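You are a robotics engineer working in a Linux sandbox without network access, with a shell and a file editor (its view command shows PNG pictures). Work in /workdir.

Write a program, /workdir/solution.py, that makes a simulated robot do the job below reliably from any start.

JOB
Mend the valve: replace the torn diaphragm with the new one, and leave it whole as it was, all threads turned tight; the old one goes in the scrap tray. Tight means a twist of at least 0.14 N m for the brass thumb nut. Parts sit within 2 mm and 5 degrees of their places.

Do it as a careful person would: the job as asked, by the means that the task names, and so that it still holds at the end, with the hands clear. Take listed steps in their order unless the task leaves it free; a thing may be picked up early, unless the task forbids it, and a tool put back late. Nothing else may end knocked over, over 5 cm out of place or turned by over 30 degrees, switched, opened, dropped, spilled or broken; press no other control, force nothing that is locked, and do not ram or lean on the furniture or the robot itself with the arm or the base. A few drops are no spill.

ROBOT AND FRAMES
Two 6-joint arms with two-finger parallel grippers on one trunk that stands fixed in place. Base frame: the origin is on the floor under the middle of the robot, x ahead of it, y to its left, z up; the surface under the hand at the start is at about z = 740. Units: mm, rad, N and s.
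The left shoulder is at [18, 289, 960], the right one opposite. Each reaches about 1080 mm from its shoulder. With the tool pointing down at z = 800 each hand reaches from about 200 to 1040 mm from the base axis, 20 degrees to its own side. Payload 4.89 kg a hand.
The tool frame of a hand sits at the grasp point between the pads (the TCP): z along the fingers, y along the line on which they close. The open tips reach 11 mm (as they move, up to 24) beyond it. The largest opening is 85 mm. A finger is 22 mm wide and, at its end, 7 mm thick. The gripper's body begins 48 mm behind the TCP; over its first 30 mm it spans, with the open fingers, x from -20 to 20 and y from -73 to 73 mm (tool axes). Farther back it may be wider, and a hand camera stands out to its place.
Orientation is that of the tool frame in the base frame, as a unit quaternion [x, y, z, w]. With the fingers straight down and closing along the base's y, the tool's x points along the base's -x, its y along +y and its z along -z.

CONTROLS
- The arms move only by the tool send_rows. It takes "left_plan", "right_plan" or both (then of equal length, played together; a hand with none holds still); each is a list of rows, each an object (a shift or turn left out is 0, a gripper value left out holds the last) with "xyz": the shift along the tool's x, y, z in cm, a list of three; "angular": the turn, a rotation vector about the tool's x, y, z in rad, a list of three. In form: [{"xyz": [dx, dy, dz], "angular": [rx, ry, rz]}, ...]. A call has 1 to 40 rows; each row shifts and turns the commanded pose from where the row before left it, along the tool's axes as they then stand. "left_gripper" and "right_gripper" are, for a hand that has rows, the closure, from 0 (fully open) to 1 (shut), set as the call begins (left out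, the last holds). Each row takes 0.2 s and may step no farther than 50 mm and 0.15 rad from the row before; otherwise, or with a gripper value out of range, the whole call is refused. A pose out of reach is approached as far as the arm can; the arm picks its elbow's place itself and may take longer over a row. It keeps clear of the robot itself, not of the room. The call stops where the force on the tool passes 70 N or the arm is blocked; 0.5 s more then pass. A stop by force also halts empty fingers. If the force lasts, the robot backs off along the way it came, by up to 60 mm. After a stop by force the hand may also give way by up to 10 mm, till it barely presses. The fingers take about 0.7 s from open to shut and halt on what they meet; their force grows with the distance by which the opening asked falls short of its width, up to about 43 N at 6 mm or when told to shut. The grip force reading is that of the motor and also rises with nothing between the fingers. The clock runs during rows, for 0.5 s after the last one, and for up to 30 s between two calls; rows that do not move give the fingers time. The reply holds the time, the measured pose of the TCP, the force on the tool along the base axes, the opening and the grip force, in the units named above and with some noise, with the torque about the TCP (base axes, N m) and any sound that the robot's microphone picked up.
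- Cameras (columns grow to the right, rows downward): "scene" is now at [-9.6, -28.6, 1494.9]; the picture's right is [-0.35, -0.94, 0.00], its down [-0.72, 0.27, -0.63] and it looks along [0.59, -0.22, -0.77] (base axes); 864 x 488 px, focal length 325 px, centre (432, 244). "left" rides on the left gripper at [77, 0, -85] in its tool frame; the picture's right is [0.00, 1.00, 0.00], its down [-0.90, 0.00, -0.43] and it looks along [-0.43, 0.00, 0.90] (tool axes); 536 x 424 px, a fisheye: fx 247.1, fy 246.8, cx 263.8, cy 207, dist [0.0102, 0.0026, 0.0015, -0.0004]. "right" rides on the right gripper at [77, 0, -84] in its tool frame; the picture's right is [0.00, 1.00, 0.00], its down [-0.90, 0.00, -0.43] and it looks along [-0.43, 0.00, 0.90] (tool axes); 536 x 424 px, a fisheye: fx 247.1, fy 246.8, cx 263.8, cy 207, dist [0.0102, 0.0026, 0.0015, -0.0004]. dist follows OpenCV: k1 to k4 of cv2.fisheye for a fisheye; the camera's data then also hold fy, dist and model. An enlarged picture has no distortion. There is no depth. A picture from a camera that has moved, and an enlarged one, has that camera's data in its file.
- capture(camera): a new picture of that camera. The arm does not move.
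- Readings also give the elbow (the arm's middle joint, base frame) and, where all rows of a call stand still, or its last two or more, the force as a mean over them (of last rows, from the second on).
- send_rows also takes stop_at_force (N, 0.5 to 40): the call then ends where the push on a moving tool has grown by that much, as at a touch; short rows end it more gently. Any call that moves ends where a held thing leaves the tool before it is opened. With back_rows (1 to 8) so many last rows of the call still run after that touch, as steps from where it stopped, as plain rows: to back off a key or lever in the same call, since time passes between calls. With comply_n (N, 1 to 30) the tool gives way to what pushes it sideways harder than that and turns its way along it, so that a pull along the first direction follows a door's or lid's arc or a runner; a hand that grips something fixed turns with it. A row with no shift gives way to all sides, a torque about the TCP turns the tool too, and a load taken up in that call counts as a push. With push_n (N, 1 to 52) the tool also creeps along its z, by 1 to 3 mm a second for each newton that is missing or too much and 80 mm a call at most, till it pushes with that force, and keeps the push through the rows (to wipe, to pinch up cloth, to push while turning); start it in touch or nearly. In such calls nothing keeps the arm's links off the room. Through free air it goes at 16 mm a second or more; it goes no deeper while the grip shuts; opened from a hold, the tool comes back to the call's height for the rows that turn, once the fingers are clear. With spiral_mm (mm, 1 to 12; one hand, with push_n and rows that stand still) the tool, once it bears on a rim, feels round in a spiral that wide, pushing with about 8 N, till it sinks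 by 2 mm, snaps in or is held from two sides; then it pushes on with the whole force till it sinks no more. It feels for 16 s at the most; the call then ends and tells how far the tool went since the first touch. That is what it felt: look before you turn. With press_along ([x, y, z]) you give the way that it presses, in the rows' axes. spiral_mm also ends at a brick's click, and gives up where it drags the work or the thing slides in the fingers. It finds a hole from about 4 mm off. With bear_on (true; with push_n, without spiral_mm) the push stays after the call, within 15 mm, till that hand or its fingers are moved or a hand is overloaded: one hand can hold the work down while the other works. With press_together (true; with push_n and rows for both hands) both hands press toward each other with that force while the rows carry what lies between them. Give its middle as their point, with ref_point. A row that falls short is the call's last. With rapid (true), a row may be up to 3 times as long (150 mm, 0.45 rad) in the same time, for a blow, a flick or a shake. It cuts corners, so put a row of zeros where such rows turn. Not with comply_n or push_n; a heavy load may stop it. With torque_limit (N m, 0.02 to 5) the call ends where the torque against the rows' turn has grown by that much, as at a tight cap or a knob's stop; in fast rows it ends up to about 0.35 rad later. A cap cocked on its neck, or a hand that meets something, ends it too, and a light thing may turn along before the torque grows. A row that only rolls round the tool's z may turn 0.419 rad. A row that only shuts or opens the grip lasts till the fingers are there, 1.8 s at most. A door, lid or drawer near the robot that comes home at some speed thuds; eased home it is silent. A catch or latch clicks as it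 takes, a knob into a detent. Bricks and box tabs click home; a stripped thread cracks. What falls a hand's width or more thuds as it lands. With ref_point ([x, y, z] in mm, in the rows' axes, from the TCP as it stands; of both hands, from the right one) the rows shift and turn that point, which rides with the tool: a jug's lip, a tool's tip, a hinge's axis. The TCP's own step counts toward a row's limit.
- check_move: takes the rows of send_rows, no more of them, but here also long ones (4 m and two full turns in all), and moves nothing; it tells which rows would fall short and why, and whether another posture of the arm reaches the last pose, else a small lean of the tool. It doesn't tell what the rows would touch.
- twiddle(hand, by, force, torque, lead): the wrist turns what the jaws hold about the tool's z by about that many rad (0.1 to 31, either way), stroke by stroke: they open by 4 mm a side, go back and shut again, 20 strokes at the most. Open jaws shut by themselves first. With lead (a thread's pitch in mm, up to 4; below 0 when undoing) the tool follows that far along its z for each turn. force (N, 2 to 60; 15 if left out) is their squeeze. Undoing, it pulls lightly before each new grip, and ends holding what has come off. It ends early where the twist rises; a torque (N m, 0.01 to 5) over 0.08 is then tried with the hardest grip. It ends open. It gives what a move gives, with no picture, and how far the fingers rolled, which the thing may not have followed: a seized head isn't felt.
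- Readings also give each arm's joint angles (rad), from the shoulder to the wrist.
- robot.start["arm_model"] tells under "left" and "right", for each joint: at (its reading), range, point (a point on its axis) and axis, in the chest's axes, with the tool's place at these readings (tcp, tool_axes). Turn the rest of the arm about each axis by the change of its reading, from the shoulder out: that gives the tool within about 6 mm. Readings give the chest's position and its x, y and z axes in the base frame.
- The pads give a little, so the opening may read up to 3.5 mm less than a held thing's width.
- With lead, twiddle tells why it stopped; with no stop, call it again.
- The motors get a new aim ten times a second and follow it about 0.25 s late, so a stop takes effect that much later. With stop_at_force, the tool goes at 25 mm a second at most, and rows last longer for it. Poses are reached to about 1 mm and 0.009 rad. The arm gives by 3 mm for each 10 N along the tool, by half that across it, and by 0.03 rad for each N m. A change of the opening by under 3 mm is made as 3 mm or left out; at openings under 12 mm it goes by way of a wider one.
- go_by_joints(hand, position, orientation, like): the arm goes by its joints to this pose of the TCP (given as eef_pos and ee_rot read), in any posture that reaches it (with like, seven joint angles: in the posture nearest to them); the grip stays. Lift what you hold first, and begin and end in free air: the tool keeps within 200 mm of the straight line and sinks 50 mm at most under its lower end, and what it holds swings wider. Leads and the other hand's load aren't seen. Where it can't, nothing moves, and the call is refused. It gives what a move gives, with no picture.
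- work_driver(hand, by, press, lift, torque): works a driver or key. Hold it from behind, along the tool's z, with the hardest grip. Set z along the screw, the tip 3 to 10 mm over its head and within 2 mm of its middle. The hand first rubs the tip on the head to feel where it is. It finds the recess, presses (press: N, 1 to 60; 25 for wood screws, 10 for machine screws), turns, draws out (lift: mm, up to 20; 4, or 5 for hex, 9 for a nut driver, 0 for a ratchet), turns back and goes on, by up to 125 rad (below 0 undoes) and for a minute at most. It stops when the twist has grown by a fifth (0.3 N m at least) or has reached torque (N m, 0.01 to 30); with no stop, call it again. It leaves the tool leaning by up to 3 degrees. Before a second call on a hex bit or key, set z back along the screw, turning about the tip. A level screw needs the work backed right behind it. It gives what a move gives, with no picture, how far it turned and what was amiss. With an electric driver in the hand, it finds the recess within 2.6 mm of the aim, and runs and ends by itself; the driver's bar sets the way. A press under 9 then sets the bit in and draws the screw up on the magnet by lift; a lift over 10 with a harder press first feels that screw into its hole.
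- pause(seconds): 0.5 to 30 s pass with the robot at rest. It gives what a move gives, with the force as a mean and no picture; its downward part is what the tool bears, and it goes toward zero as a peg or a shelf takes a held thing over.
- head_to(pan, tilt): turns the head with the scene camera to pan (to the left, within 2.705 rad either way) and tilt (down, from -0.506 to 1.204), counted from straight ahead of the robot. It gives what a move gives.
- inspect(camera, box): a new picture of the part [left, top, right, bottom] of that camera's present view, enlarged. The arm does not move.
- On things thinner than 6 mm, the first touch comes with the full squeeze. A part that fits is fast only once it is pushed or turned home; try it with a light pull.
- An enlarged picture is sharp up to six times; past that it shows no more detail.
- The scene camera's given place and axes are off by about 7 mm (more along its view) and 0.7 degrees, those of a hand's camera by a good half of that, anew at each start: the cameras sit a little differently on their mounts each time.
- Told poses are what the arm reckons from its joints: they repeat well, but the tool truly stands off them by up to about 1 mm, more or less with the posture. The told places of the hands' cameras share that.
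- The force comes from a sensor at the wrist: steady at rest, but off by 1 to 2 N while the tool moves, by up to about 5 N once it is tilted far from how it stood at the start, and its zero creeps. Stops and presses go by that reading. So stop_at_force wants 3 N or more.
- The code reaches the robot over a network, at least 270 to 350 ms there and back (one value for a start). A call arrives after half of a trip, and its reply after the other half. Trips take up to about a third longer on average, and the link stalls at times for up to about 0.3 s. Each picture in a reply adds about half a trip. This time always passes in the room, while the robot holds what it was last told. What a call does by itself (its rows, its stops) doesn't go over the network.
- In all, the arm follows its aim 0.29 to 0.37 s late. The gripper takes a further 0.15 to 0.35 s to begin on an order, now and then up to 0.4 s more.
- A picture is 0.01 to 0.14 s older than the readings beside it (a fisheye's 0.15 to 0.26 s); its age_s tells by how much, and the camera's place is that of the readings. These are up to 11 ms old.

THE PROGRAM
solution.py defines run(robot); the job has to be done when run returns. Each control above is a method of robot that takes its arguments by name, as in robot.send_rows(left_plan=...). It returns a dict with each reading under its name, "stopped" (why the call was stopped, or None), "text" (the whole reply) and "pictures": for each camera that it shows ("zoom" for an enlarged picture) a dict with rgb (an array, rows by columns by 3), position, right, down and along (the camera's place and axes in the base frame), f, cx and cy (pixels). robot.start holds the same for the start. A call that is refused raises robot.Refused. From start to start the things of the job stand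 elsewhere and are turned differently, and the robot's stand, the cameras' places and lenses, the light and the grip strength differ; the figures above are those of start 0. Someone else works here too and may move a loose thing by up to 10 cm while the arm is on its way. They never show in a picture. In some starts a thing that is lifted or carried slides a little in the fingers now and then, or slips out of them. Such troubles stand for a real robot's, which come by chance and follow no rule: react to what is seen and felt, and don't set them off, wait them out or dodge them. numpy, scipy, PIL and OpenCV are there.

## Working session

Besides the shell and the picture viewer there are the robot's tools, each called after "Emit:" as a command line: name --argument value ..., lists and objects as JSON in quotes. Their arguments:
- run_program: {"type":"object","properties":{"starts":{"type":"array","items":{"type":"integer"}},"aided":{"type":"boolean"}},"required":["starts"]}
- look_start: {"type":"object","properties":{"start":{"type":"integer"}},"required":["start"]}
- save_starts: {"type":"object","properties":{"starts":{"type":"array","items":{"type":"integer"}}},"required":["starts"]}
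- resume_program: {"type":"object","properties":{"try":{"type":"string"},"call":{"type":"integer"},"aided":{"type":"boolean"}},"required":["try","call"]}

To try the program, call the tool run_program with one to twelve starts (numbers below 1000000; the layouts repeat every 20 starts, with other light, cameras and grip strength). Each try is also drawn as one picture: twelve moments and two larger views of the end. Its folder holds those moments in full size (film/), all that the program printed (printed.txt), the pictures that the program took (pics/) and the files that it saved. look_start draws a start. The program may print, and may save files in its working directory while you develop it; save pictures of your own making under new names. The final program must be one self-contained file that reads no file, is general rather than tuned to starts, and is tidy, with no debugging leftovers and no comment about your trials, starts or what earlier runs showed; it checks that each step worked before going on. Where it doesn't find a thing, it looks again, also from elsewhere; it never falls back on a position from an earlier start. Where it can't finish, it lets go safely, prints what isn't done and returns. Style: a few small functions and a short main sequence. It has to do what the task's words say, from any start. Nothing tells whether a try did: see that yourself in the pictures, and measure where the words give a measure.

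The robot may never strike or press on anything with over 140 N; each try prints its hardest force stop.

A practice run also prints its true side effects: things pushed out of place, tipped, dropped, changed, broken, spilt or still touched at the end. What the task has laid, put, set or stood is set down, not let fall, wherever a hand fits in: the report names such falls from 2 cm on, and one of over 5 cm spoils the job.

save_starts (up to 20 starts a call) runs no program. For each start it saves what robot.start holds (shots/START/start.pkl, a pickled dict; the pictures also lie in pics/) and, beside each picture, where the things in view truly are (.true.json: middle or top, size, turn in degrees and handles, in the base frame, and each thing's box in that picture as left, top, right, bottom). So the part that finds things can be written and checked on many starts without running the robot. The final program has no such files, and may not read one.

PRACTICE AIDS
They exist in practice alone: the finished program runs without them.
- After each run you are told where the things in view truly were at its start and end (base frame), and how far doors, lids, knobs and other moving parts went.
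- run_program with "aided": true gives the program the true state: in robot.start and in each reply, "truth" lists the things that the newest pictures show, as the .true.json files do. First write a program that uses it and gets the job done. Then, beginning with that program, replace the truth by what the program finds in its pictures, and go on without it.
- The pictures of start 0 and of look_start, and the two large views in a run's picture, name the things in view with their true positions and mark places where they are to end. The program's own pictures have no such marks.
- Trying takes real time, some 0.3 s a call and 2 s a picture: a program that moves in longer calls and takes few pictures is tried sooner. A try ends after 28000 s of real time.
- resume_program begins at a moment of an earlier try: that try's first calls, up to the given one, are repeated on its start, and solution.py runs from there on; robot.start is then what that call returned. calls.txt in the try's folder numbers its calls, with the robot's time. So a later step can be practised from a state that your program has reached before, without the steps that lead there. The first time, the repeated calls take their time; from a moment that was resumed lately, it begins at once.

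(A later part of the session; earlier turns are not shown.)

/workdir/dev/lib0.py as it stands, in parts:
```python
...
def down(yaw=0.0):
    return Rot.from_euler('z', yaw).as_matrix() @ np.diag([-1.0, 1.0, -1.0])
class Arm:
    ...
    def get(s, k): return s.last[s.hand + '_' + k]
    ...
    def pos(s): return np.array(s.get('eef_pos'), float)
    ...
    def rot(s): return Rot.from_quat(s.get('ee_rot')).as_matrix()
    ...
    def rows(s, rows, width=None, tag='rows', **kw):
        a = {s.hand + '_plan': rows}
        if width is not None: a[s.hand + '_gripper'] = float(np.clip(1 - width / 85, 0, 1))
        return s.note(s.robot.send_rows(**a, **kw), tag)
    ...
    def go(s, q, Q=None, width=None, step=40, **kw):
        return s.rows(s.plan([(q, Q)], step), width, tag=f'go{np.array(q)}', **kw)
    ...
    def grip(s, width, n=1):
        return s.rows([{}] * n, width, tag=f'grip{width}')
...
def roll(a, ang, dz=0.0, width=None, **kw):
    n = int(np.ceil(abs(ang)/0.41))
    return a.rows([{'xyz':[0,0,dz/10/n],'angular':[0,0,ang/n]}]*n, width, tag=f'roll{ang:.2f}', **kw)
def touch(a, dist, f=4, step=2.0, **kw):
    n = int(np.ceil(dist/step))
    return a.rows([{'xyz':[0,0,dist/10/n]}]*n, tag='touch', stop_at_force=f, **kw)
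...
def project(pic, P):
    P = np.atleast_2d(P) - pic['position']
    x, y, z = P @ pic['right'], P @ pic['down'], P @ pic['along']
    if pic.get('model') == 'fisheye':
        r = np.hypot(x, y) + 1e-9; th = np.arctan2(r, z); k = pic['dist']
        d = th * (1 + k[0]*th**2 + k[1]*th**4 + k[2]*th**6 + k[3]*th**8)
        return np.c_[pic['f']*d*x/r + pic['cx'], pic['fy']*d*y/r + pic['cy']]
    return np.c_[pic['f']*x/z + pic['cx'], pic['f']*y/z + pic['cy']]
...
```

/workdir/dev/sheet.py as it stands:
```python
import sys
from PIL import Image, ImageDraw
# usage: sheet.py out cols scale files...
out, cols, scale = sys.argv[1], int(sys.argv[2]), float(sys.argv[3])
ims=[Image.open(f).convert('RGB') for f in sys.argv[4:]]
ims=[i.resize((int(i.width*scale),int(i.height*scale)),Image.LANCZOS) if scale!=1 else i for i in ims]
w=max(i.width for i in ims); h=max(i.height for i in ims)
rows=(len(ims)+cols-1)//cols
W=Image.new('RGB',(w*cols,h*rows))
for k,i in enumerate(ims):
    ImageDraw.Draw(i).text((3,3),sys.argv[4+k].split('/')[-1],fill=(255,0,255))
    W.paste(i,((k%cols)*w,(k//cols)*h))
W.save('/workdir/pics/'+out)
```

Emit:
run_program --starts '[0,2,3,5,6,7,9,10]' --aided true

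```text
start 0: the program ran to its end; ended at 140 s after 80 calls; force stops 0; side effects: none; picture: runs/010_start0/film.png
truly, at the start (base frame, mm): new diaphragm middle [648.0, 33.0, 747.0], turned 39.0 degrees; guide plate middle [570.0, -50.0, 816.0], turned -90.0 degrees; air cylinder middle [570.0, -56.0, 837.0], turned -90.0 degrees; valve cover middle [570.0, -50.0, 862.0], turned -90.0 degrees; brass thumb nut middle [551.0, -31.0, 879.0], turned -90.0 degrees; brass thumb nut middle [589.0, -69.0, 879.0], turned -90.0 degrees; scrap top [620.0, -350.0, 744.0], turned -90.0 degrees; scrap tray middle [620.0, -350.0, 757.0], turned -90.0 degrees; leaflet middle [826.0, -26.0, 873.0], turned -98.0 degrees
truly, at the end (base frame, mm): new diaphragm middle [402.0, 210.0, 747.0], turned 45.0 degrees; guide plate middle [570.0, -50.0, 816.0], turned -90.0 degrees; air cylinder middle [570.0, -56.0, 837.0], turned -90.0 degrees; valve cover middle [570.0, -50.0, 862.0], turned -90.0 degrees; brass thumb nut middle [551.0, -31.0, 879.0], turned -90.0 degrees; brass thumb nut middle [589.0, -69.0, 879.0], turned -90.0 degrees; scrap top [620.0, -350.0, 744.0], turned -90.0 degrees; scrap tray middle [620.0, -350.0, 757.0], turned -90.0 degrees
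['clock: 11.1', 'heard: thud', 'stopped in row 5 (left hand): the held thing left the tool; the commanded pose is now the measured one'] ['chest axes', 'head pan, tilt', 'heard', 'stopped in row 5 (left hand)', 'truth', 'pictures']
0 13.8 [ -1.   0. -22.] tilt0 o11.7 g42.6  | [  37.  -18. -182.] tilt0 o0.0 g34.7 stopped in row 5 (left hand): the held thing left the tool;  | [184. -86. -32.] tilt0 o0.0 g34.6 
1 33.3 [ -0.  -0. -22.] tilt0 o11.7 g42.5  | [ -0.   0. -21.] tilt0 o11.7 g42.6  | [  0.   0. -21.] tilt0 o11.7 g42.5 
2 50.1 [ -1.   1. -20.] tilt1 o11.7 g42.5  | [ -0.  -0. -21.] tilt0 o11.7 g42.6  | [ -0.   0. -21.] tilt0 o11.7 g42.5 
3 67.2 [  0.  -0. -21.] tilt0 o11.7 g42.8  | [ -0.   1. -21.] tilt1 o11.7 g42.8  | [  0.   0. -21.] tilt0 o11.7 g42.4 
4 84.1 [ -0.   0. -22.] tilt1 o11.7 g42.8  | [ -0.   0. -20.] tilt0 o11.7 g42.6  | [  0.  -0. -21.] tilt0 o11.7 g43.2 
5 101.5 [ -1.   1. -21.] tilt1 o11.7 g42.9  | [ -1.   0. -22.] tilt1 o11.7 g43.1  | [  0.  -0. -21.] tilt1 o11.7 g42.9 
6 118.4 [  1.  -0. -22.] tilt0 o11.7 g42.4  | [  0.   0. -21.] tilt1 o11.7 g43.0  | [  1.  -0. -21.] tilt1 o11.7 g42.9 
7 135.4 [  2.   0. -20.] tilt0 o11.7 g42.6  | [  1.  -0. -21.] tilt1 o11.7 g43.2  | [  2.   0. -21.] tilt0 o11.7 g42.6

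start 2: the program ran to its end; ended at 138 s after 80 calls; force stops 0; side effects: none; picture: runs/010_start2/film.png
truly, at the start (base frame, mm): new diaphragm middle [530.0, 147.0, 747.0], turned 53.0 degrees; guide plate middle [620.0, -50.0, 816.0], turned -90.0 degrees; air cylinder middle [620.0, -56.0, 837.0], turned -90.0 degrees; valve cover middle [620.0, -50.0, 862.0], turned -90.0 degrees; brass thumb nut middle [601.0, -31.0, 879.0], turned -90.0 degrees; brass thumb nut middle [639.0, -69.0, 879.0], turned -90.0 degrees; scrap top [670.0, -350.0, 744.0], turned -90.0 degrees; scrap tray middle [670.0, -350.0, 757.0], turned -90.0 degrees
truly, at the end (base frame, mm): new diaphragm middle [400.0, 210.0, 747.0], turned 50.0 degrees; guide plate middle [620.0, -50.0, 816.0], turned -90.0 degrees; air cylinder middle [620.0, -56.0, 837.0], turned -90.0 degrees; valve cover middle [620.0, -50.0, 862.0], turned -90.0 degrees; brass thumb nut middle [601.0, -31.0, 879.0], turned -90.0 degrees; brass thumb nut middle [639.0, -69.0, 879.0], turned -90.0 degrees; scrap top [670.0, -350.0, 744.0], turned -90.0 degrees; scrap tray middle [670.0, -350.0, 757.0], turned -90.0 degrees
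0 13.1 [  1.   0. -20.] tilt0 o12.0 g43.0  | [  1.  -0. -21.] tilt0 o12.0 g42.5  | [  0.   0. -21.] tilt0 o12.0 g43.1 
1 30.3 [  0.  -0. -21.] tilt0 o12.0 g42.8  | [  0.  -0. -21.] tilt0 o12.0 g43.0  | [  1.  -0. -22.] tilt0 o12.0 g43.1 
2 47.5 [  1.   1. -22.] tilt0 o12.0 g42.7  | [  0.  -0. -21.] tilt0 o12.0 g43.1  | [  0.   0. -22.] tilt0 o12.0 g42.9 
3 64.5 [ -1.  -0. -21.] tilt1 o12.0 g42.5  | [ -1.  -0. -20.] tilt0 o12.0 g43.0  | [ -1.  -0. -21.] tilt1 o12.0 g42.9 
4 82.5 [  0.  -0. -21.] tilt0 o12.0 g42.5  | [  1.  -0. -21.] tilt0 o12.0 g42.8  | [ -0.   0. -21.] tilt0 o12.0 g43.0 
5 99.6 [  0.  -0. -21.] tilt1 o11.7 g42.6  | [ -0.   0. -21.] tilt0 o11.7 g43.0  | [  0.   0. -20.] tilt1 o11.7 g43.5 
6 116.7 [  0.  -0. -21.] tilt1 o11.7 g42.9  | [  0.   0. -21.] tilt0 o11.7 g42.5  | [ -0.   0. -21.] tilt0 o11.7 g42.4 
7 133.8 [  1.   0. -22.] tilt1 o11.7 g42.5  | [  1.  -0. -22.] tilt0 o11.7 g42.5  | [  1.   0. -22.] tilt0 o11.7 g42.6

start 3: the program ran to its end; ended at 148 s after 80 calls; force stops 0; side effects: none; picture: runs/010_start3/film.png
truly, at the start (base frame, mm): new diaphragm middle [639.0, 114.0, 747.0], turned -178.0 degrees; guide plate middle [670.0, 0.0, 816.0], turned -90.0 degrees; air cylinder middle [670.0, -6.0, 837.0], turned -90.0 degrees; valve cover middle [670.0, 0.0, 862.0], turned -90.0 degrees; brass thumb nut middle [651.0, 19.0, 879.0], turned -90.0 degrees; brass thumb nut middle [689.0, -19.0, 879.0], turned -90.0 degrees; scrap top [720.0, -300.0, 744.0], turned -90.0 degrees
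truly, at the end (base frame, mm): new diaphragm middle [400.0, 211.0, 747.0], turned -176.0 degrees; guide plate middle [670.0, 0.0, 816.0], turned -90.0 degrees; air cylinder middle [670.0, -6.0, 837.0], turned -90.0 degrees; valve cover middle [670.0, 0.0, 862.0], turned -90.0 degrees; brass thumb nut middle [651.0, 19.0, 879.0], turned -90.0 degrees; brass thumb nut middle [689.0, -19.0, 879.0], turned -90.0 degrees; scrap top [720.0, -300.0, 744.0], turned -90.0 degrees
0 15.0 [ -1.   0. -21.] tilt0 o11.8 g36.1  | [ -1.   0. -21.] tilt0 o11.8 g35.5  | [ -0.   0. -21.] tilt0 o11.8 g36.0 
1 33.2 [  1.  -0. -21.] tilt0 o11.8 g35.4  | [  2.  -0. -21.] tilt0 o11.8 g35.6  | [  2.   0. -21.] tilt0 o11.8 g36.1 
2 51.4 [  0.   0. -21.] tilt0 o11.8 g35.3  | [  1.   0. -21.] tilt0 o11.8 g35.6  | [  1.  -0. -22.] tilt0 o11.8 g36.1 
3 69.9 [  0.   0. -21.] tilt0 o11.8 g35.6  | [  0.  -0. -21.] tilt0 o11.8 g35.8  | [  0.   0. -21.] tilt0 o11.8 g35.4 
4 88.5 [  1.   0. -22.] tilt1 o11.8 g35.7  | [  1.   0. -22.] tilt1 o11.8 g36.0  | [  0.   0. -22.] tilt0 o11.8 g35.7 
5 106.7 [ -0.   0. -21.] tilt1 o11.8 g36.2  | [  0.   0. -21.] tilt0 o11.8 g35.6  | [ -0.  -0. -21.] tilt0 o11.8 g35.2 
6 125.2 [ -0.   0. -22.] tilt0 o11.8 g35.5  | [ -0.  -0. -22.] tilt0 o11.8 g35.4  | [  0.  -0. -22.] tilt0 o11.8 g36.0 
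7 143.4 [ -1.   0. -20.] tilt0 o11.8 g35.5  | [ -1.   0. -21.] tilt0 o11.8 g36.1  | [ -0.  -0. -21.] tilt0 o11.8 g36.0

start 5: the program ran to its end; ended at 138 s after 80 calls; force stops 0; side effects: none; picture: runs/010_start5/film.png
truly, at the start (base frame, mm): new diaphragm middle [672.0, 147.0, 747.0], turned -167.0 degrees; guide plate middle [670.0, 0.0, 816.0], turned -90.0 degrees; air cylinder middle [670.0, -6.0, 837.0], turned -90.0 degrees; valve cover middle [670.0, 0.0, 862.0], turned -90.0 degrees; brass thumb nut middle [651.0, 19.0, 879.0], turned -90.0 degrees; brass thumb nut middle [689.0, -19.0, 879.0], turned -90.0 degrees; scrap top [720.0, -300.0, 744.0], turned -90.0 degrees
truly, at the end (base frame, mm): new diaphragm middle [401.0, 210.0, 747.0], turned -166.0 degrees; guide plate middle [670.0, 0.0, 816.0], turned -90.0 degrees; air cylinder middle [670.0, -6.0, 837.0], turned -90.0 degrees; valve cover middle [670.0, 0.0, 862.0], turned -90.0 degrees; brass thumb nut middle [651.0, 19.0, 879.0], turned -90.0 degrees; brass thumb nut middle [689.0, -19.0, 879.0], turned -90.0 degrees; scrap top [720.0, -300.0, 744.0], turned -90.0 degrees
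0 15.0 [ -1.  -1. -21.] tilt0 o11.6 g31.7  | [ -2.   0. -21.] tilt0 o11.6 g32.0  | [ -1.   0. -21.] tilt0 o11.6 g31.7 
1 31.8 [ -0.  -1. -21.] tilt0 o11.6 g31.9  | [ -1.   0. -22.] tilt0 o11.6 g31.4  | [  0.  -0. -21.] tilt0 o11.6 g31.6 
2 48.5 [ -1.   0. -22.] tilt0 o11.6 g31.4  | [  0.  -0. -21.] tilt1 o11.6 g31.4  | [  0.  -0. -21.] tilt0 o11.6 g32.1 
3 65.2 [  1.  -0. -21.] tilt0 o11.6 g31.9  | [  0.   0. -21.] tilt0 o11.6 g31.9  | [  1.   0. -21.] tilt1 o11.6 g31.5 
4 82.6 [ -1.  -0. -21.] tilt1 o11.6 g32.0  | [ -0.   0. -20.] tilt1 o11.6 g31.9  | [ -1.   0. -21.] tilt1 o11.6 g32.3 
5 99.5 [  0.   0. -21.] tilt0 o11.6 g31.6  | [  1.  -0. -21.] tilt0 o11.6 g31.7  | [  1.   0. -21.] tilt0 o11.6 g31.5 
6 116.4 [ -1.   0. -22.] tilt1 o11.6 g31.9  | [ -0.  -0. -21.] tilt0 o11.6 g31.8  | [ -0.  -0. -21.] tilt0 o11.6 g31.8 
7 133.1 [ -1.   0. -20.] tilt0 o11.6 g31.6  | [ -0.  -0. -21.] tilt1 o11.6 g31.9  | [ -0.  -0. -20.] tilt1 o11.6 g31.9

start 6: the program ran to its end; ended at 137 s after 80 calls; force stops 0; side effects: none; picture: runs/010_start6/film.png
truly, at the start (base frame, mm): new diaphragm middle [561.0, 128.0, 747.0], turned -44.0 degrees; guide plate middle [670.0, 100.0, 816.0], turned -90.0 degrees; air cylinder middle [670.0, 94.0, 837.0], turned -90.0 degrees; valve cover middle [670.0, 100.0, 862.0], turned -90.0 degrees; brass thumb nut middle [651.0, 119.0, 879.0], turned -90.0 degrees; brass thumb nut middle [689.0, 81.0, 879.0], turned -90.0 degrees; scrap top [720.0, -200.0, 744.0], turned -90.0 degrees; scrap tray middle [720.0, -200.0, 757.0], turned -90.0 degrees
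truly, at the end (base frame, mm): new diaphragm middle [401.0, 210.0, 747.0], turned -45.0 degrees; guide plate middle [670.0, 100.0, 816.0], turned -90.0 degrees; air cylinder middle [670.0, 94.0, 837.0], turned -90.0 degrees; valve cover middle [670.0, 100.0, 862.0], turned -90.0 degrees; brass thumb nut middle [651.0, 119.0, 879.0], turned -90.0 degrees; brass thumb nut middle [689.0, 81.0, 879.0], turned -90.0 degrees; scrap top [720.0, -200.0, 744.0], turned -90.0 degrees; scrap tray middle [720.0, -200.0, 757.0], turned -90.0 degrees
0 14.3 [  1.  -0. -21.] tilt0 o11.5 g43.3  | [  1.   0. -22.] tilt0 o11.5 g42.7  | [  0.  -0. -20.] tilt1 o11.5 g43.1 
['clock: 30.8', 'heard: thud', 'stopped in row 6 (left hand): the held thing left the tool; the commanded pose is now the measured one'] ['chest axes', 'head pan, tilt', 'heard', 'stopped in row 6 (left hand)', 'truth', 'pictures']
1 30.8 [  1.  -0. -21.] tilt0 o11.5 g42.9  | [  1.  -1. -21.] tilt0 o11.5 g42.7  | [ -0.  -0. -58.] tilt0 o0.0 g31.0 stopped in row 6 (left hand): the held thing left the tool; 
2 47.8 [  1.   0. -22.] tilt0 o11.5 g42.4  | [  2.  -0. -22.] tilt0 o11.5 g43.5  | [  2.  -0. -22.] tilt0 o11.5 g42.5 
3 64.4 [ -0.  -0. -21.] tilt0 o11.5 g43.3  | [ -0.  -0. -22.] tilt0 o11.5 g43.1  | [ -0.  -0. -21.] tilt0 o11.5 g42.8 
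4 81.3 [ -1.   0. -21.] tilt0 o11.5 g42.7  | [ -0.   0. -21.] tilt1 o11.5 g42.9  | [ -1.  -0. -22.] tilt0 o11.5 g42.5 
5 98.4 [ -0.  -0. -21.] tilt1 o11.5 g42.7  | [ -0.   0. -22.] tilt1 o11.5 g42.5  | [  0.   0. -21.] tilt0 o11.5 g42.1 
6 115.5 [ -0.  -0. -21.] tilt1 o11.5 g42.7  | [ -1.   0. -21.] tilt1 o11.5 g42.4  | [ -0.  -0. -21.] tilt1 o11.5 g42.8 
7 132.6 [  1.   0. -21.] tilt0 o11.5 g43.0  | [  0.  -0. -21.] tilt0 o11.5 g42.8  | [  1.   0. -21.] tilt0 o11.5 g43.2

start 7: the program ran to its end; ended at 138 s after 80 calls; force stops 0; side effects: none; picture: runs/010_start7/film.png
truly, at the start (base frame, mm): new diaphragm middle [694.0, 118.0, 747.0], turned 27.0 degrees; guide plate middle [720.0, -50.0, 816.0], turned -90.0 degrees; air cylinder middle [720.0, -56.0, 837.0], turned -90.0 degrees; valve cover middle [720.0, -50.0, 862.0], turned -90.0 degrees; brass thumb nut middle [701.0, -31.0, 879.0], turned -90.0 degrees; brass thumb nut middle [739.0, -69.0, 879.0], turned -90.0 degrees; scrap top [770.0, -350.0, 744.0], turned -90.0 degrees; scrap tray middle [770.0, -350.0, 757.0], turned -90.0 degrees
truly, at the end (base frame, mm): new diaphragm middle [401.0, 209.0, 747.0], turned 25.0 degrees; guide plate middle [720.0, -50.0, 816.0], turned -90.0 degrees; air cylinder middle [720.0, -56.0, 837.0], turned -90.0 degrees; valve cover middle [720.0, -50.0, 862.0], turned -90.0 degrees; brass thumb nut middle [701.0, -31.0, 879.0], turned -90.0 degrees; brass thumb nut middle [739.0, -69.0, 879.0], turned -90.0 degrees; scrap top [770.0, -350.0, 744.0], turned -90.0 degrees; scrap tray middle [770.0, -350.0, 757.0], turned -90.0 degrees
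0 14.7 [ -0.   0. -21.] tilt0 o12.0 g40.0  | [ -1.   0. -21.] tilt1 o12.0 g40.3  | [ -1.   0. -21.] tilt0 o12.0 g39.6 
1 31.9 [ -0.   0. -21.] tilt0 o12.0 g39.7  | [ -0.   0. -21.] tilt1 o12.0 g40.2  | [  0.  -0. -22.] tilt0 o12.0 g39.7 
2 48.5 [  0.   0. -21.] tilt1 o12.0 g39.5  | [  0.   0. -22.] tilt1 o12.0 g40.0  | [ -0.  -0. -21.] tilt1 o12.0 g39.7 
3 65.4 [  1.   0. -21.] tilt0 o12.0 g39.4  | [  0.  -0. -21.] tilt0 o12.0 g39.4  | [  1.  -0. -21.] tilt0 o12.0 g40.1 
4 82.2 [ -0.   0. -21.] tilt0 o12.0 g39.8  | [ -0.   0. -22.] tilt0 o12.0 g40.0  | [ -1.  -0. -22.] tilt0 o12.0 g39.9 
5 99.0 [  0.   0. -22.] tilt0 o12.0 g40.0  | [  0.   0. -22.] tilt0 o12.0 g40.2  | [  0.   0. -22.] tilt1 o12.0 g39.9 
6 115.9 [ -1.   0. -21.] tilt0 o12.0 g40.1  | [ -1.   0. -21.] tilt0 o12.0 g39.6  | [ -1.   0. -21.] tilt0 o12.0 g39.9 
7 133.2 [  1.   0. -21.] tilt0 o12.0 g39.8  | [  1.   0. -21.] tilt0 o12.0 g39.7  | [  1.  -0. -21.] tilt0 o12.0 g40.0

start 9: the program ran to its end; ended at 136 s after 80 calls; force stops 0; side effects: none; picture: runs/010_start9/film.png
truly, at the start (base frame, mm): new diaphragm middle [672.0, 185.0, 747.0], turned -120.0 degrees; guide plate middle [720.0, 50.0, 816.0], turned -90.0 degrees; air cylinder middle [720.0, 44.0, 837.0], turned -90.0 degrees; valve cover middle [720.0, 50.0, 862.0], turned -90.0 degrees; brass thumb nut middle [701.0, 69.0, 879.0], turned -90.0 degrees; brass thumb nut middle [739.0, 31.0, 879.0], turned -90.0 degrees; scrap top [770.0, -250.0, 744.0], turned -90.0 degrees; scrap tray middle [770.0, -250.0, 757.0], turned -90.0 degrees
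truly, at the end (base frame, mm): new diaphragm middle [399.0, 210.0, 747.0], turned -120.0 degrees; guide plate middle [720.0, 50.0, 816.0], turned -90.0 degrees; air cylinder middle [720.0, 44.0, 837.0], turned -90.0 degrees; valve cover middle [720.0, 50.0, 862.0], turned -90.0 degrees; brass thumb nut middle [701.0, 69.0, 879.0], turned -90.0 degrees; brass thumb nut middle [739.0, 31.0, 879.0], turned -90.0 degrees; scrap top [770.0, -250.0, 744.0], turned -90.0 degrees; scrap tray middle [770.0, -250.0, 757.0], turned -90.0 degrees
0 14.5 [ -1.  -0. -21.] tilt0 o12.0 g42.8  | [ -1.   0. -21.] tilt0 o12.0 g42.9  | [ -1.   0. -21.] tilt0 o12.0 g42.8 
1 31.2 [ -0.  -0. -22.] tilt0 o12.0 g42.6  | [ -0.  -0. -21.] tilt0 o12.0 g42.6  | [  1.  -0. -21.] tilt0 o12.0 g43.3 
2 47.9 [ -1.   0. -21.] tilt1 o12.0 g42.9  | [ -0.   0. -22.] tilt1 o12.0 g42.8  | [ -1.   1. -22.] tilt0 o12.0 g43.1 
3 64.8 [  0.   0. -21.] tilt0 o12.0 g42.8  | [ -0.  -0. -21.] tilt0 o12.0 g42.3  | [ -1.   0. -22.] tilt0 o12.0 g43.2 
4 81.6 [  0.   1. -21.] tilt1 o12.0 g42.4  | [ -0.   0. -21.] tilt0 o12.0 g43.1  | [  0.  -0. -21.] tilt1 o12.0 g43.2 
5 98.4 [  1.  -0. -21.] tilt0 o12.0 g42.5  | [  0.   1. -21.] tilt0 o12.0 g42.5  | [  1.   0. -21.] tilt0 o12.0 g42.6 
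6 115.2 [  1.   0. -21.] tilt1 o12.0 g43.3  | [  1.   0. -22.] tilt1 o12.0 g43.1  | [  1.   0. -22.] tilt0 o12.0 g43.1 
7 131.7 [ -2.  -0. -21.] tilt0 o12.0 g43.1  | [ -1.  -0. -21.] tilt0 o12.0 g42.8  | [ -1.   0. -20.] tilt0 o12.0 g43.0

start 10: the program ran to its end; ended at 142 s after 80 calls; force stops 0; side effects: none; picture: runs/010_start10/film.png
truly, at the start (base frame, mm): new diaphragm middle [572.0, 175.0, 747.0], turned 154.0 degrees; guide plate middle [670.0, 50.0, 816.0], turned -90.0 degrees; air cylinder middle [670.0, 44.0, 837.0], turned -90.0 degrees; valve cover middle [670.0, 50.0, 862.0], turned -90.0 degrees; brass thumb nut middle [651.0, 69.0, 879.0], turned -90.0 degrees; brass thumb nut middle [689.0, 31.0, 879.0], turned -90.0 degrees; scrap top [720.0, -250.0, 744.0], turned -90.0 degrees; scrap tray middle [720.0, -250.0, 757.0], turned -90.0 degrees
truly, at the end (base frame, mm): new diaphragm middle [399.0, 210.0, 747.0], turned 155.0 degrees; guide plate middle [670.0, 50.0, 816.0], turned -90.0 degrees; air cylinder middle [670.0, 44.0, 837.0], turned -90.0 degrees; valve cover middle [670.0, 50.0, 862.0], turned -90.0 degrees; brass thumb nut middle [651.0, 69.0, 879.0], turned -90.0 degrees; brass thumb nut middle [689.0, 31.0, 879.0], turned -90.0 degrees; scrap top [720.0, -250.0, 744.0], turned -90.0 degrees; scrap tray middle [720.0, -250.0, 757.0], turned -90.0 degrees
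0 16.2 [  0.  -0. -22.] tilt0 o11.9 g36.4  | [  1.  -0. -21.] tilt0 o11.9 g36.6  | [  0.  -0. -21.] tilt0 o11.9 g36.7 
1 33.2 [  0.   0. -21.] tilt0 o11.9 g36.6  | [  1.  -0. -21.] tilt0 o11.9 g37.3  | [  0.   0. -21.] tilt0 o11.9 g36.8 
2 50.7 [ -0.   0. -21.] tilt1 o11.9 g36.4  | [  0.   0. -21.] tilt1 o11.9 g36.6  | [ -0.   0. -22.] tilt1 o11.9 g36.5 
3 67.8 [  1.   0. -21.] tilt0 o11.9 g37.0  | [  1.   0. -22.] tilt0 o11.9 g36.7  | [  0.  -0. -22.] tilt0 o11.9 g37.0 
4 85.0 [  0.  -0. -21.] tilt0 o11.9 g36.0  | [  1.   1. -21.] tilt0 o11.9 g37.0  | [  0.  -0. -21.] tilt0 o11.9 g36.2 
5 102.5 [  0.   0. -21.] tilt0 o11.9 g36.4  | [  1.   0. -22.] tilt0 o11.9 g37.0  | [  1.  -0. -21.] tilt0 o11.9 g36.7 
6 120.0 [ -0.  -0. -21.] tilt0 o11.9 g37.1  | [ -1.   0. -21.] tilt0 o11.9 g37.3  | [ -0.   0. -22.] tilt0 o11.9 g37.1 
7 137.1 [  0.  -0. -20.] tilt0 o11.9 g36.7  | [  1.  -0. -21.] tilt0 o11.9 g36.5  | [  0.  -0. -21.] tilt0 o11.9 g36.3
```

```bash
cd /workdir
python3 dev/sheet.py a.png 5 0.55 $(for i in 1 2 3 4 5 6 7 8 9 10; do echo shots/$i/pics/000_left.png shots/$i/pics/000_right.png; done)
```

```text
(no output)
```

View /workdir/pics/a.png

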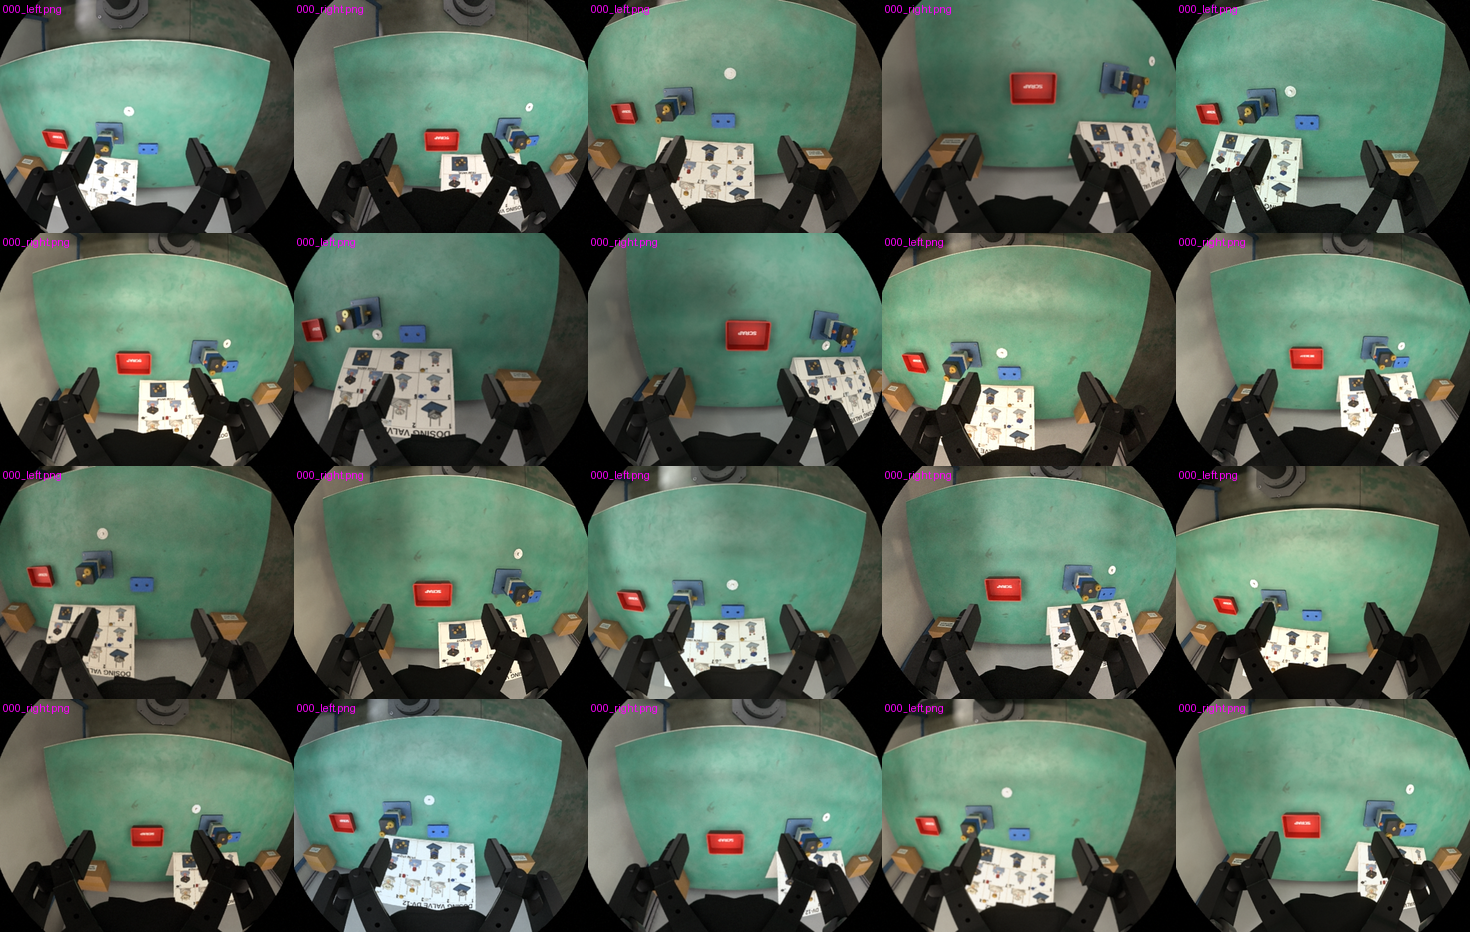

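```bash
cd /workdir; cat > dev/e7.py <<'EOF'
import pickle
def run(robot):
    a = Arm(robot, 'left')
    a.note = lambda r, tag='': (setattr(a,'last',r), r)[1]
    V = np.array([t for t in robot.start['truth'] if t['name']=='valve cover'][0]['centre'])
    # tracked command
    aim_p = a.pos.copy()
    def rel(d, n=None, extra=0, **kw):
        nonlocal aim_p
        d=np.array(d,float); n = n or max(1,int(np.ceil(np.linalg.norm(d)/40)))
        aim_p = aim_p + d
        a.rows([{'xyz':(down().T@d/10/n).tolist()}]*n+[{}]*extra, **kw)
        print('d',d,'n',n,'x',extra,'err',a.pos-aim_p, np.degrees(Rot.from_matrix(a.rot@down().T).as_rotvec()))
    rel(V+[0,0,80]-a.pos)
    rel([0,0,0]); rel([0,0,0],extra=3)
    for d in ([0.3,0,0],[0.3,0,0],[0.3,0,0],[0,0.3,0],[0,0.3,0],[0,-0.6,0],[-0.9,0,0]): rel(d)
    rel([0,0,-10],5); rel([0,0,-10],5); rel([0,0,20],1); rel([0,0,-20],20); rel([0,0,20],1,3)
    rel([0,0,-5],5,stop_at_force=5); rel([0,0,-5],5,stop_at_force=5); rel([0,0,10],1,width=40); rel([0,0,0],width=85)
    for k in range(3):
        rel([-100,50,0]); rel([100,-50,0])
    data=[]
    for yaw,tilt,h,off in [(0,0,75,0),(0,0,150,0),(90,0,75,0),(180,0,75,0),(-90,0,75,0),(-45,0,60,0),(0,25,75,0),(0,-20,75,0),(0,0,75,30),(0,0,75,-30)]:
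        R = down(np.radians(yaw)) @ Rot.from_euler('y',tilt,degrees=True).as_matrix()
        a.go(V+[0,off,10]-R[:,2]*h, R)
        r=robot.capture(camera='left'); full=r['pictures']['left']
        u,v=project(full,V+[0,0,10])[0]; hh=50/np.linalg.norm(V-full['position'])*247
        r2=robot.inspect(camera='left',box=[int(u-hh),int(v-hh),int(u+hh),int(v+hh)])
        data.append(dict(full=full,zoom=r2['pictures']['zoom'],pos=a.pos,rot=a.rot,V=V,box=[int(u-hh),int(v-hh),int(u+hh),int(v+hh)],text=r2['text']))
    pickle.dump(data,open('calib.pkl','wb'))
    print('\n'*1500)
EOF
cat dev/lib0.py dev/e7.py > solution.py; python3 -m py_compile solution.py
```

```text
(no output)
```

Emit:
run_program --starts '[0,4,29]' --aided true

```text
start 0: the program ran to its end; ended at 71 s after 55 calls; force stops 0; side effects: none; picture: runs/011_start0/film.png
truly, at the start (base frame, mm): new diaphragm middle [648.0, 33.0, 747.0], turned 39.0 degrees; guide plate middle [570.0, -50.0, 816.0], turned -90.0 degrees; air cylinder middle [570.0, -56.0, 837.0], turned -90.0 degrees; valve cover middle [570.0, -50.0, 862.0], turned -90.0 degrees; brass thumb nut middle [551.0, -31.0, 879.0], turned -90.0 degrees; brass thumb nut middle [589.0, -69.0, 879.0], turned -90.0 degrees; scrap top [620.0, -350.0, 744.0], turned -90.0 degrees; scrap tray middle [620.0, -350.0, 757.0], turned -90.0 degrees; leaflet middle [826.0, -26.0, 873.0], turned -98.0 degrees
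truly, at the end (base frame, mm): new diaphragm middle [648.0, 33.0, 747.0], turned 39.0 degrees; guide plate middle [570.0, -50.0, 816.0], turned -90.0 degrees; air cylinder middle [570.0, -56.0, 837.0], turned -90.0 degrees; valve cover middle [570.0, -50.0, 862.0], turned -90.0 degrees; brass thumb nut middle [551.0, -31.0, 879.0], turned -90.0 degrees; brass thumb nut middle [589.0, -69.0, 879.0], turned -90.0 degrees; scrap top [620.0, -350.0, 744.0], turned -90.0 degrees; leaflet middle [826.0, -26.0, 873.0], turned -98.0 degrees; scrap tray middle [620.0, -350.0, 757.0], turned -90.0 degrees
.]
d [-0.9  0.   0. ] n 1 x 0 err [-0.5 -0.2 -0.2] [0. 0. 0.]
d [  0.   0. -10.] n 5 x 0 err [-0.7 -0.2 -0.4] [0. 0. 0.]
d [  0.   0. -10.] n 5 x 0 err [-0.5 -0.2 -0.1] [0. 0. 0.]
d [ 0.  0. 20.] n 1 x 0 err [-0.6 -0.2 -0.4] [0. 0. 0.]
d [  0.   0. -20.] n 20 x 0 err [-0.2 -0.4 -0.1] [0. 0. 0.]
d [ 0.  0. 20.] n 1 x 3 err [-0.5  0.  -0.4] [0. 0. 0.]
d [ 0.  0. -5.] n 5 x 0 err [-0.5 -0.3 -0.1] [0. 0. 0.]
d [ 0.  0. -5.] n 5 x 0 err [-0.3 -0.4 -0.2] [0. 0. 0.]
d [ 0.  0. 10.] n 1 x 0 err [-0.5 -0.2 -0.2] [-0.11 -0.11  0.  ]
d [0. 0. 0.] n 1 x 0 err [-0.5 -0.3 -0.3] [-0.11 -0.11  0.  ]
d [-100.   50.    0.] n 3 x 0 err [-0.6  0.1 -0.4] [-0.23 -0.23  0.  ]
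d [100. -50.   0.] n 3 x 0 err [-0.2 -0.2 -0.5] [0.11 0.11 0.  ]
d [-100.   50.    0.] n 3 x 0 err [-0.4  0.4 -0.4] [-0.23 -0.23  0.  ]
d [100. -50.   0.] n 3 x 0 err [-0.5  0.  -0.6] [0.   0.11 0.  ]
d [-100.   50.    0.] n 3 x 0 err [-0.5 -0.3 -0.8] [-0.23 -0.23  0.  ]
d [100. -50.   0.] n 3 x 0 err [-0.4 -0.5 -0.4] [0.   0.11 0.  ]

start 4: the program ran to its end; ended at 77 s after 55 calls; force stops 0; side effects: none; picture: runs/011_start4/film.png
truly, at the start (base frame, mm): new diaphragm middle [713.0, -16.0, 747.0], turned -118.0 degrees; guide plate middle [620.0, -50.0, 816.0], turned -90.0 degrees; air cylinder middle [620.0, -56.0, 837.0], turned -90.0 degrees; valve cover middle [620.0, -50.0, 862.0], turned -90.0 degrees; brass thumb nut middle [601.0, -31.0, 879.0], turned -90.0 degrees; brass thumb nut middle [639.0, -69.0, 879.0], turned -90.0 degrees; scrap top [670.0, -350.0, 744.0], turned -90.0 degrees; scrap tray middle [670.0, -350.0, 757.0], turned -90.0 degrees; leaflet middle [862.0, 45.0, 873.0], turned -91.0 degrees
truly, at the end (base frame, mm): new diaphragm middle [713.0, -16.0, 747.0], turned -118.0 degrees; guide plate middle [620.0, -50.0, 816.0], turned -90.0 degrees; air cylinder middle [620.0, -56.0, 837.0], turned -90.0 degrees; valve cover middle [620.0, -50.0, 862.0], turned -90.0 degrees; brass thumb nut middle [601.0, -31.0, 879.0], turned -90.0 degrees; brass thumb nut middle [639.0, -69.0, 879.0], turned -90.0 degrees; scrap top [670.0, -350.0, 744.0], turned -90.0 degrees; leaflet middle [862.0, 45.0, 873.0], turned -91.0 degrees; scrap tray middle [670.0, -350.0, 757.0], turned -90.0 degrees
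9  0.   0. ] n 1 x 0 err [ 0.2 -0.3  0.5] [0. 0. 0.]
d [  0.   0. -10.] n 5 x 0 err [ 0.2 -0.3  0.6] [0.   0.11 0.  ]
d [  0.   0. -10.] n 5 x 0 err [ 0.3 -0.5  0.7] [0.   0.11 0.  ]
d [ 0.  0. 20.] n 1 x 0 err [-0.1  0.   0.6] [0. 0. 0.]
d [  0.   0. -20.] n 20 x 0 err [ 0.1 -0.6  0.7] [0.   0.11 0.  ]
d [ 0.  0. 20.] n 1 x 3 err [-0.1 -0.4  0.5] [0.   0.11 0.  ]
d [ 0.  0. -5.] n 5 x 0 err [ 0.1 -0.4 -0.1] [0.   0.11 0.  ]
d [ 0.  0. -5.] n 5 x 0 err [ 0.1 -0.3  0. ] [0.   0.11 0.  ]
d [ 0.  0. 10.] n 1 x 0 err [-0.1 -0.5  1. ] [0. 0. 0.]
d [0. 0. 0.] n 1 x 0 err [-0.1 -0.5  1. ] [0. 0. 0.]
d [-100.   50.    0.] n 3 x 0 err [0.2 0.  0.2] [-0.11 -0.11  0.  ]
d [100. -50.   0.] n 3 x 0 err [-0.2 -0.2  0.5] [0.   0.11 0.  ]
d [-100.   50.    0.] n 3 x 0 err [0.  0.9 0.4] [-0.23 -0.23  0.  ]
d [100. -50.   0.] n 3 x 0 err [0.2 0.  0.7] [0.   0.11 0.  ]
d [-100.   50.    0.] n 3 x 0 err [-0.2  0.8  0.5] [-0.23 -0.23  0.  ]
d [100. -50.   0.] n 3 x 0 err [ 0.  -0.3  0.2] [0.11 0.11 0.  ]

start 29: the program ran to its end; ended at 75 s after 55 calls; force stops 0; side effects: none; picture: runs/011_start29/film.png
truly, at the start (base frame, mm): new diaphragm middle [672.0, 185.0, 747.0], turned -120.0 degrees; guide plate middle [720.0, 50.0, 816.0], turned -90.0 degrees; air cylinder middle [720.0, 44.0, 837.0], turned -90.0 degrees; valve cover middle [720.0, 50.0, 862.0], turned -90.0 degrees; brass thumb nut middle [701.0, 69.0, 879.0], turned -90.0 degrees; brass thumb nut middle [739.0, 31.0, 879.0], turned -90.0 degrees; scrap top [770.0, -250.0, 744.0], turned -90.0 degrees; scrap tray middle [770.0, -250.0, 757.0], turned -90.0 degrees
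truly, at the end (base frame, mm): new diaphragm middle [672.0, 185.0, 747.0], turned -120.0 degrees; guide plate middle [720.0, 50.0, 816.0], turned -90.0 degrees; air cylinder middle [720.0, 44.0, 837.0], turned -90.0 degrees; valve cover middle [720.0, 50.0, 862.0], turned -90.0 degrees; brass thumb nut middle [701.0, 69.0, 879.0], turned -90.0 degrees; brass thumb nut middle [739.0, 31.0, 879.0], turned -90.0 degrees; scrap top [770.0, -250.0, 744.0], turned -90.0 degrees; leaflet middle [958.0, 169.0, 873.0], turned -96.0 degrees; scrap tray middle [770.0, -250.0, 757.0], turned -90.0 degrees
. 0. 0.]
d [-0.9  0.   0. ] n 1 x 0 err [ 0.2 -0.2 -0.3] [ 0.   -0.11  0.  ]
d [  0.   0. -10.] n 5 x 0 err [ 0.3 -0.2  0.3] [0. 0. 0.]
d [  0.   0. -10.] n 5 x 0 err [ 0.  -0.1  0.4] [0. 0. 0.]
d [ 0.  0. 20.] n 1 x 0 err [ 0.3 -0.1  0.2] [-0.11 -0.11  0.  ]
d [  0.   0. -20.] n 20 x 0 err [ 0.3 -0.1  0.2] [0. 0. 0.]
d [ 0.  0. 20.] n 1 x 3 err [ 0.2  0.  -0.1] [ 0.   -0.11  0.  ]
d [ 0.  0. -5.] n 5 x 0 err [ 0.2 -0.1 -0.1] [0. 0. 0.]
d [ 0.  0. -5.] n 5 x 0 err [ 0.2  0.1 -0.5] [0. 0. 0.]
d [ 0.  0. 10.] n 1 x 0 err [0.  0.  0.6] [-0.11 -0.11  0.  ]
d [0. 0. 0.] n 1 x 0 err [0.  0.  0.5] [-0.11 -0.11  0.  ]
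d [-100.   50.    0.] n 3 x 0 err [0.1 0.3 0.6] [-0.11 -0.23  0.  ]
d [100. -50.   0.] n 3 x 0 err [ 0.  -0.1 -0.4] [0. 0. 0.]
d [-100.   50.    0.] n 3 x 0 err [0.  0.8 0.2] [-0.23 -0.34  0.  ]
d [100. -50.   0.] n 3 x 0 err [-0.1 -0.3  0.1] [0. 0. 0.]
d [-100.   50.    0.] n 3 x 0 err [0.5 0.5 0. ] [-0.23 -0.34  0.  ]
d [100. -50.   0.] n 3 x 0 err [ 0.5 -0.2 -0.1] [0. 0. 0.]
```

```bash
cd /workdir; ls runs/011_start0; grep . runs/011_start0/printed.txt | head -30; python3 - <<'EOF'
import pickle
d=pickle.load(open('/workdir/runs/011_start0/calib.pkl','rb'))
for x in d: print(x['box'],x['text'],{k:v for k,v in x['zoom'].items() if k in('f','cx','cy','along')}, x['full']['along'])
EOF
```

```text
calib.pkl
calls.txt
film
film.png
pics
printed.txt
solution.py
d [  22.7 -171.4 -189.5] n 7 x 0 err [-0.6 -0.2 -0.3] [0.11 0.   0.  ]
d [0. 0. 0.] n 1 x 0 err [-0.6 -0.1 -0.3] [0. 0. 0.]
d [0. 0. 0.] n 1 x 3 err [-0.6 -0.1 -0.3] [0. 0. 0.]
d [0.3 0.  0. ] n 1 x 0 err [-0.9 -0.1 -0.3] [0. 0. 0.]
d [0.3 0.  0. ] n 1 x 0 err [-0.3 -0.4 -0.6] [0. 0. 0.]
d [0.3 0.  0. ] n 1 x 0 err [-0.6 -0.4 -0.5] [0. 0. 0.]
d [0.  0.3 0. ] n 1 x 0 err [-0.2  0.2 -0.2] [0. 0. 0.]
d [0.  0.3 0. ] n 1 x 0 err [-0.2 -0.1 -0.2] [0. 0. 0.]
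d [ 0.  -0.6  0. ] n 1 x 0 err [-0.2  0.5 -0.2] [0. 0. 0.]
d [-0.9  0.   0. ] n 1 x 0 err [-0.5 -0.2 -0.2] [0. 0. 0.]
d [  0.   0. -10.] n 5 x 0 err [-0.7 -0.2 -0.4] [0. 0. 0.]
d [  0.   0. -10.] n 5 x 0 err [-0.5 -0.2 -0.1] [0. 0. 0.]
d [ 0.  0. 20.] n 1 x 0 err [-0.6 -0.2 -0.4] [0. 0. 0.]
d [  0.   0. -20.] n 20 x 0 err [-0.2 -0.4 -0.1] [0. 0. 0.]
d [ 0.  0. 20.] n 1 x 3 err [-0.5  0.  -0.4] [0. 0. 0.]
d [ 0.  0. -5.] n 5 x 0 err [-0.5 -0.3 -0.1] [0. 0. 0.]
d [ 0.  0. -5.] n 5 x 0 err [-0.3 -0.4 -0.2] [0. 0. 0.]
d [ 0.  0. 10.] n 1 x 0 err [-0.5 -0.2 -0.2] [-0.11 -0.11  0.  ]
d [0. 0. 0.] n 1 x 0 err [-0.5 -0.3 -0.3] [-0.11 -0.11  0.  ]
d [-100.   50.    0.] n 3 x 0 err [-0.6  0.1 -0.4] [-0.23 -0.23  0.  ]
d [100. -50.   0.] n 3 x 0 err [-0.2 -0.2 -0.5] [0.11 0.11 0.  ]
d [-100.   50.    0.] n 3 x 0 err [-0.4  0.4 -0.4] [-0.23 -0.23  0.  ]
d [100. -50.   0.] n 3 x 0 err [-0.5  0.  -0.6] [0.   0.11 0.  ]
d [-100.   50.    0.] n 3 x 0 err [-0.5 -0.3 -0.8] [-0.23 -0.23  0.  ]
d [100. -50.   0.] n 3 x 0 err [-0.4 -0.5 -0.4] [0.   0.11 0.  ]
[197, 142, 329, 274] 3.86 times; it has an f, cx and cy of its own {'along': array([ 4.314e-01, -3.000e-04, -9.021e-01]), 'f': 954.8, 'cx': 271.2, 'cy': 263.6} [ 4.315e-01 -4.000e-04 -9.021e-01]
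[216, 127, 312, 223] 5.32 times; it has an f, cx and cy of its own {'along': array([ 0.4311,  0.    , -0.9023]), 'f': 1314.5, 'cx': 266.8, 'cy': 448.1} [ 4.310e-01  1.000e-04 -9.024e-01]
[196, 141, 328, 273] 3.86 times; it has an f, cx and cy of its own {'along': array([-0.0034,  0.4318, -0.9019]), 'f': 953.9, 'cx': 275.4, 'cy': 267.8} [-0.0038  0.4319 -0.9019]
[198, 141, 330, 273] 3.87 times; it has an f, cx and cy of its own {'along': array([-0.3488,  0.2523, -0.9026]), 'f': 955.7, 'cx': 267.1, 'cy': 267.8} [-0.3489  0.2521 -0.9026]
[199, 140, 331, 272] 3.86 times; it has an f, cx and cy of its own {'along': array([-0.3486,  0.2526, -0.9026]), 'f': 954.8, 'cx': 262.7, 'cy': 272.0} [-0.3485  0.2525 -0.9026]
[201, 140, 333, 272] 3.86 times; it has an f, cx and cy of its own {'along': array([-0.3489,  0.2527, -0.9024]), 'f': 953.0, 'cx': 254.0, 'cy': 272.0} [-0.3488  0.2526 -0.9024]
[199, 142, 330, 273] 3.90 times; it has an f, cx and cy of its own {'along': array([ 0.0077, -0.0018, -1.    ]), 'f': 962.7, 'cx': 264.9, 'cy': 265.8} [ 0.0077 -0.002  -1.    ]
[197, 140, 331, 274] 3.80 times; it has an f, cx and cy of its own {'along': array([ 0.7102,  0.001 , -0.704 ]), 'f': 940.1, 'cx': 267.1, 'cy': 267.8} [ 0.7108  0.0011 -0.7034]
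[156, 143, 286, 274] 3.74 times; it has an f, cx and cy of its own {'along': array([ 0.4334,  0.0048, -0.9012]), 'f': 924.2, 'cx': 445.8, 'cy': 261.4} [ 0.4329  0.0047 -0.9015]
[239, 142, 370, 273] 3.75 times; it has an f, cx and cy of its own {'along': array([ 0.431 , -0.0027, -0.9024]), 'f': 925.9, 'cx': 98.4, 'cy': 265.7} [ 0.4308 -0.0021 -0.9025]
```

```bash
cd /workdir; cat > dev/e8.py <<'EOF'
def run(robot):
    a = Arm(robot, 'left')
    def note(r, tag=''):
        a.last=r
        t=[t for t in r['truth'] if 'nut' in t['name']]
        t=min(t,key=lambda t:abs(t['centre'][0]-551)) if t else {}
        print(f"{tag[:12]} t={r['clock']} p={a.pos} j6={a.get('joint angles')[6]} F={a.get('contact_force')} Mz={a.get('moment')[2]} o={a.get('opening')} g={a.get('grip_force')} nut={t.get('centre')} {t.get('yaw')} {t.get('tilt')} {(r['stopped'] or '')[:90]} {r.get('heard','')}")
        return r
    a.note=note
    a.go([550.6,-31,916], down(0))
    roll(a,-2.3)
    a.rows([{'xyz':(a.rot.T@(np.array([551,-31,916])-a.pos)/10).tolist()}])
    touch(a, 14, f=4, step=1)
    robot.inspect(camera='left', box=[200,190,330,320])
    for k in range(8):
        t0=time.time()
        r=roll(a, 5.6, 1.5 if k==0 else 0.8, torque_limit=0.08)
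        if r['stopped']: break
        a.grip(32)
        n=14
        d=a.rot.T@(np.array([551,-31,a.pos[2] if k else a.pos[2]-5])-a.pos)
        a.rows([{'xyz':(d/10).tolist()}]+[{'angular':[0,0,-0.4]}]*n, tag='back')
        a.grip(19)
    a.rows([{}]*3); print(r['text'][-300:])
    a.grip(32)
    t0=time.time()
    r=note(robot.twiddle(hand='left',by=3.0,force=20,torque=0.2,lead=0.8)); print(r['text'].split('head pan')[1], time.time()-t0, list(r.keys())[-6:])
    print('\n'*1500)
EOF
cat dev/lib0.py dev/e8.py > solution.py; python3 -m py_compile solution.py
```

```text
(no output)
```

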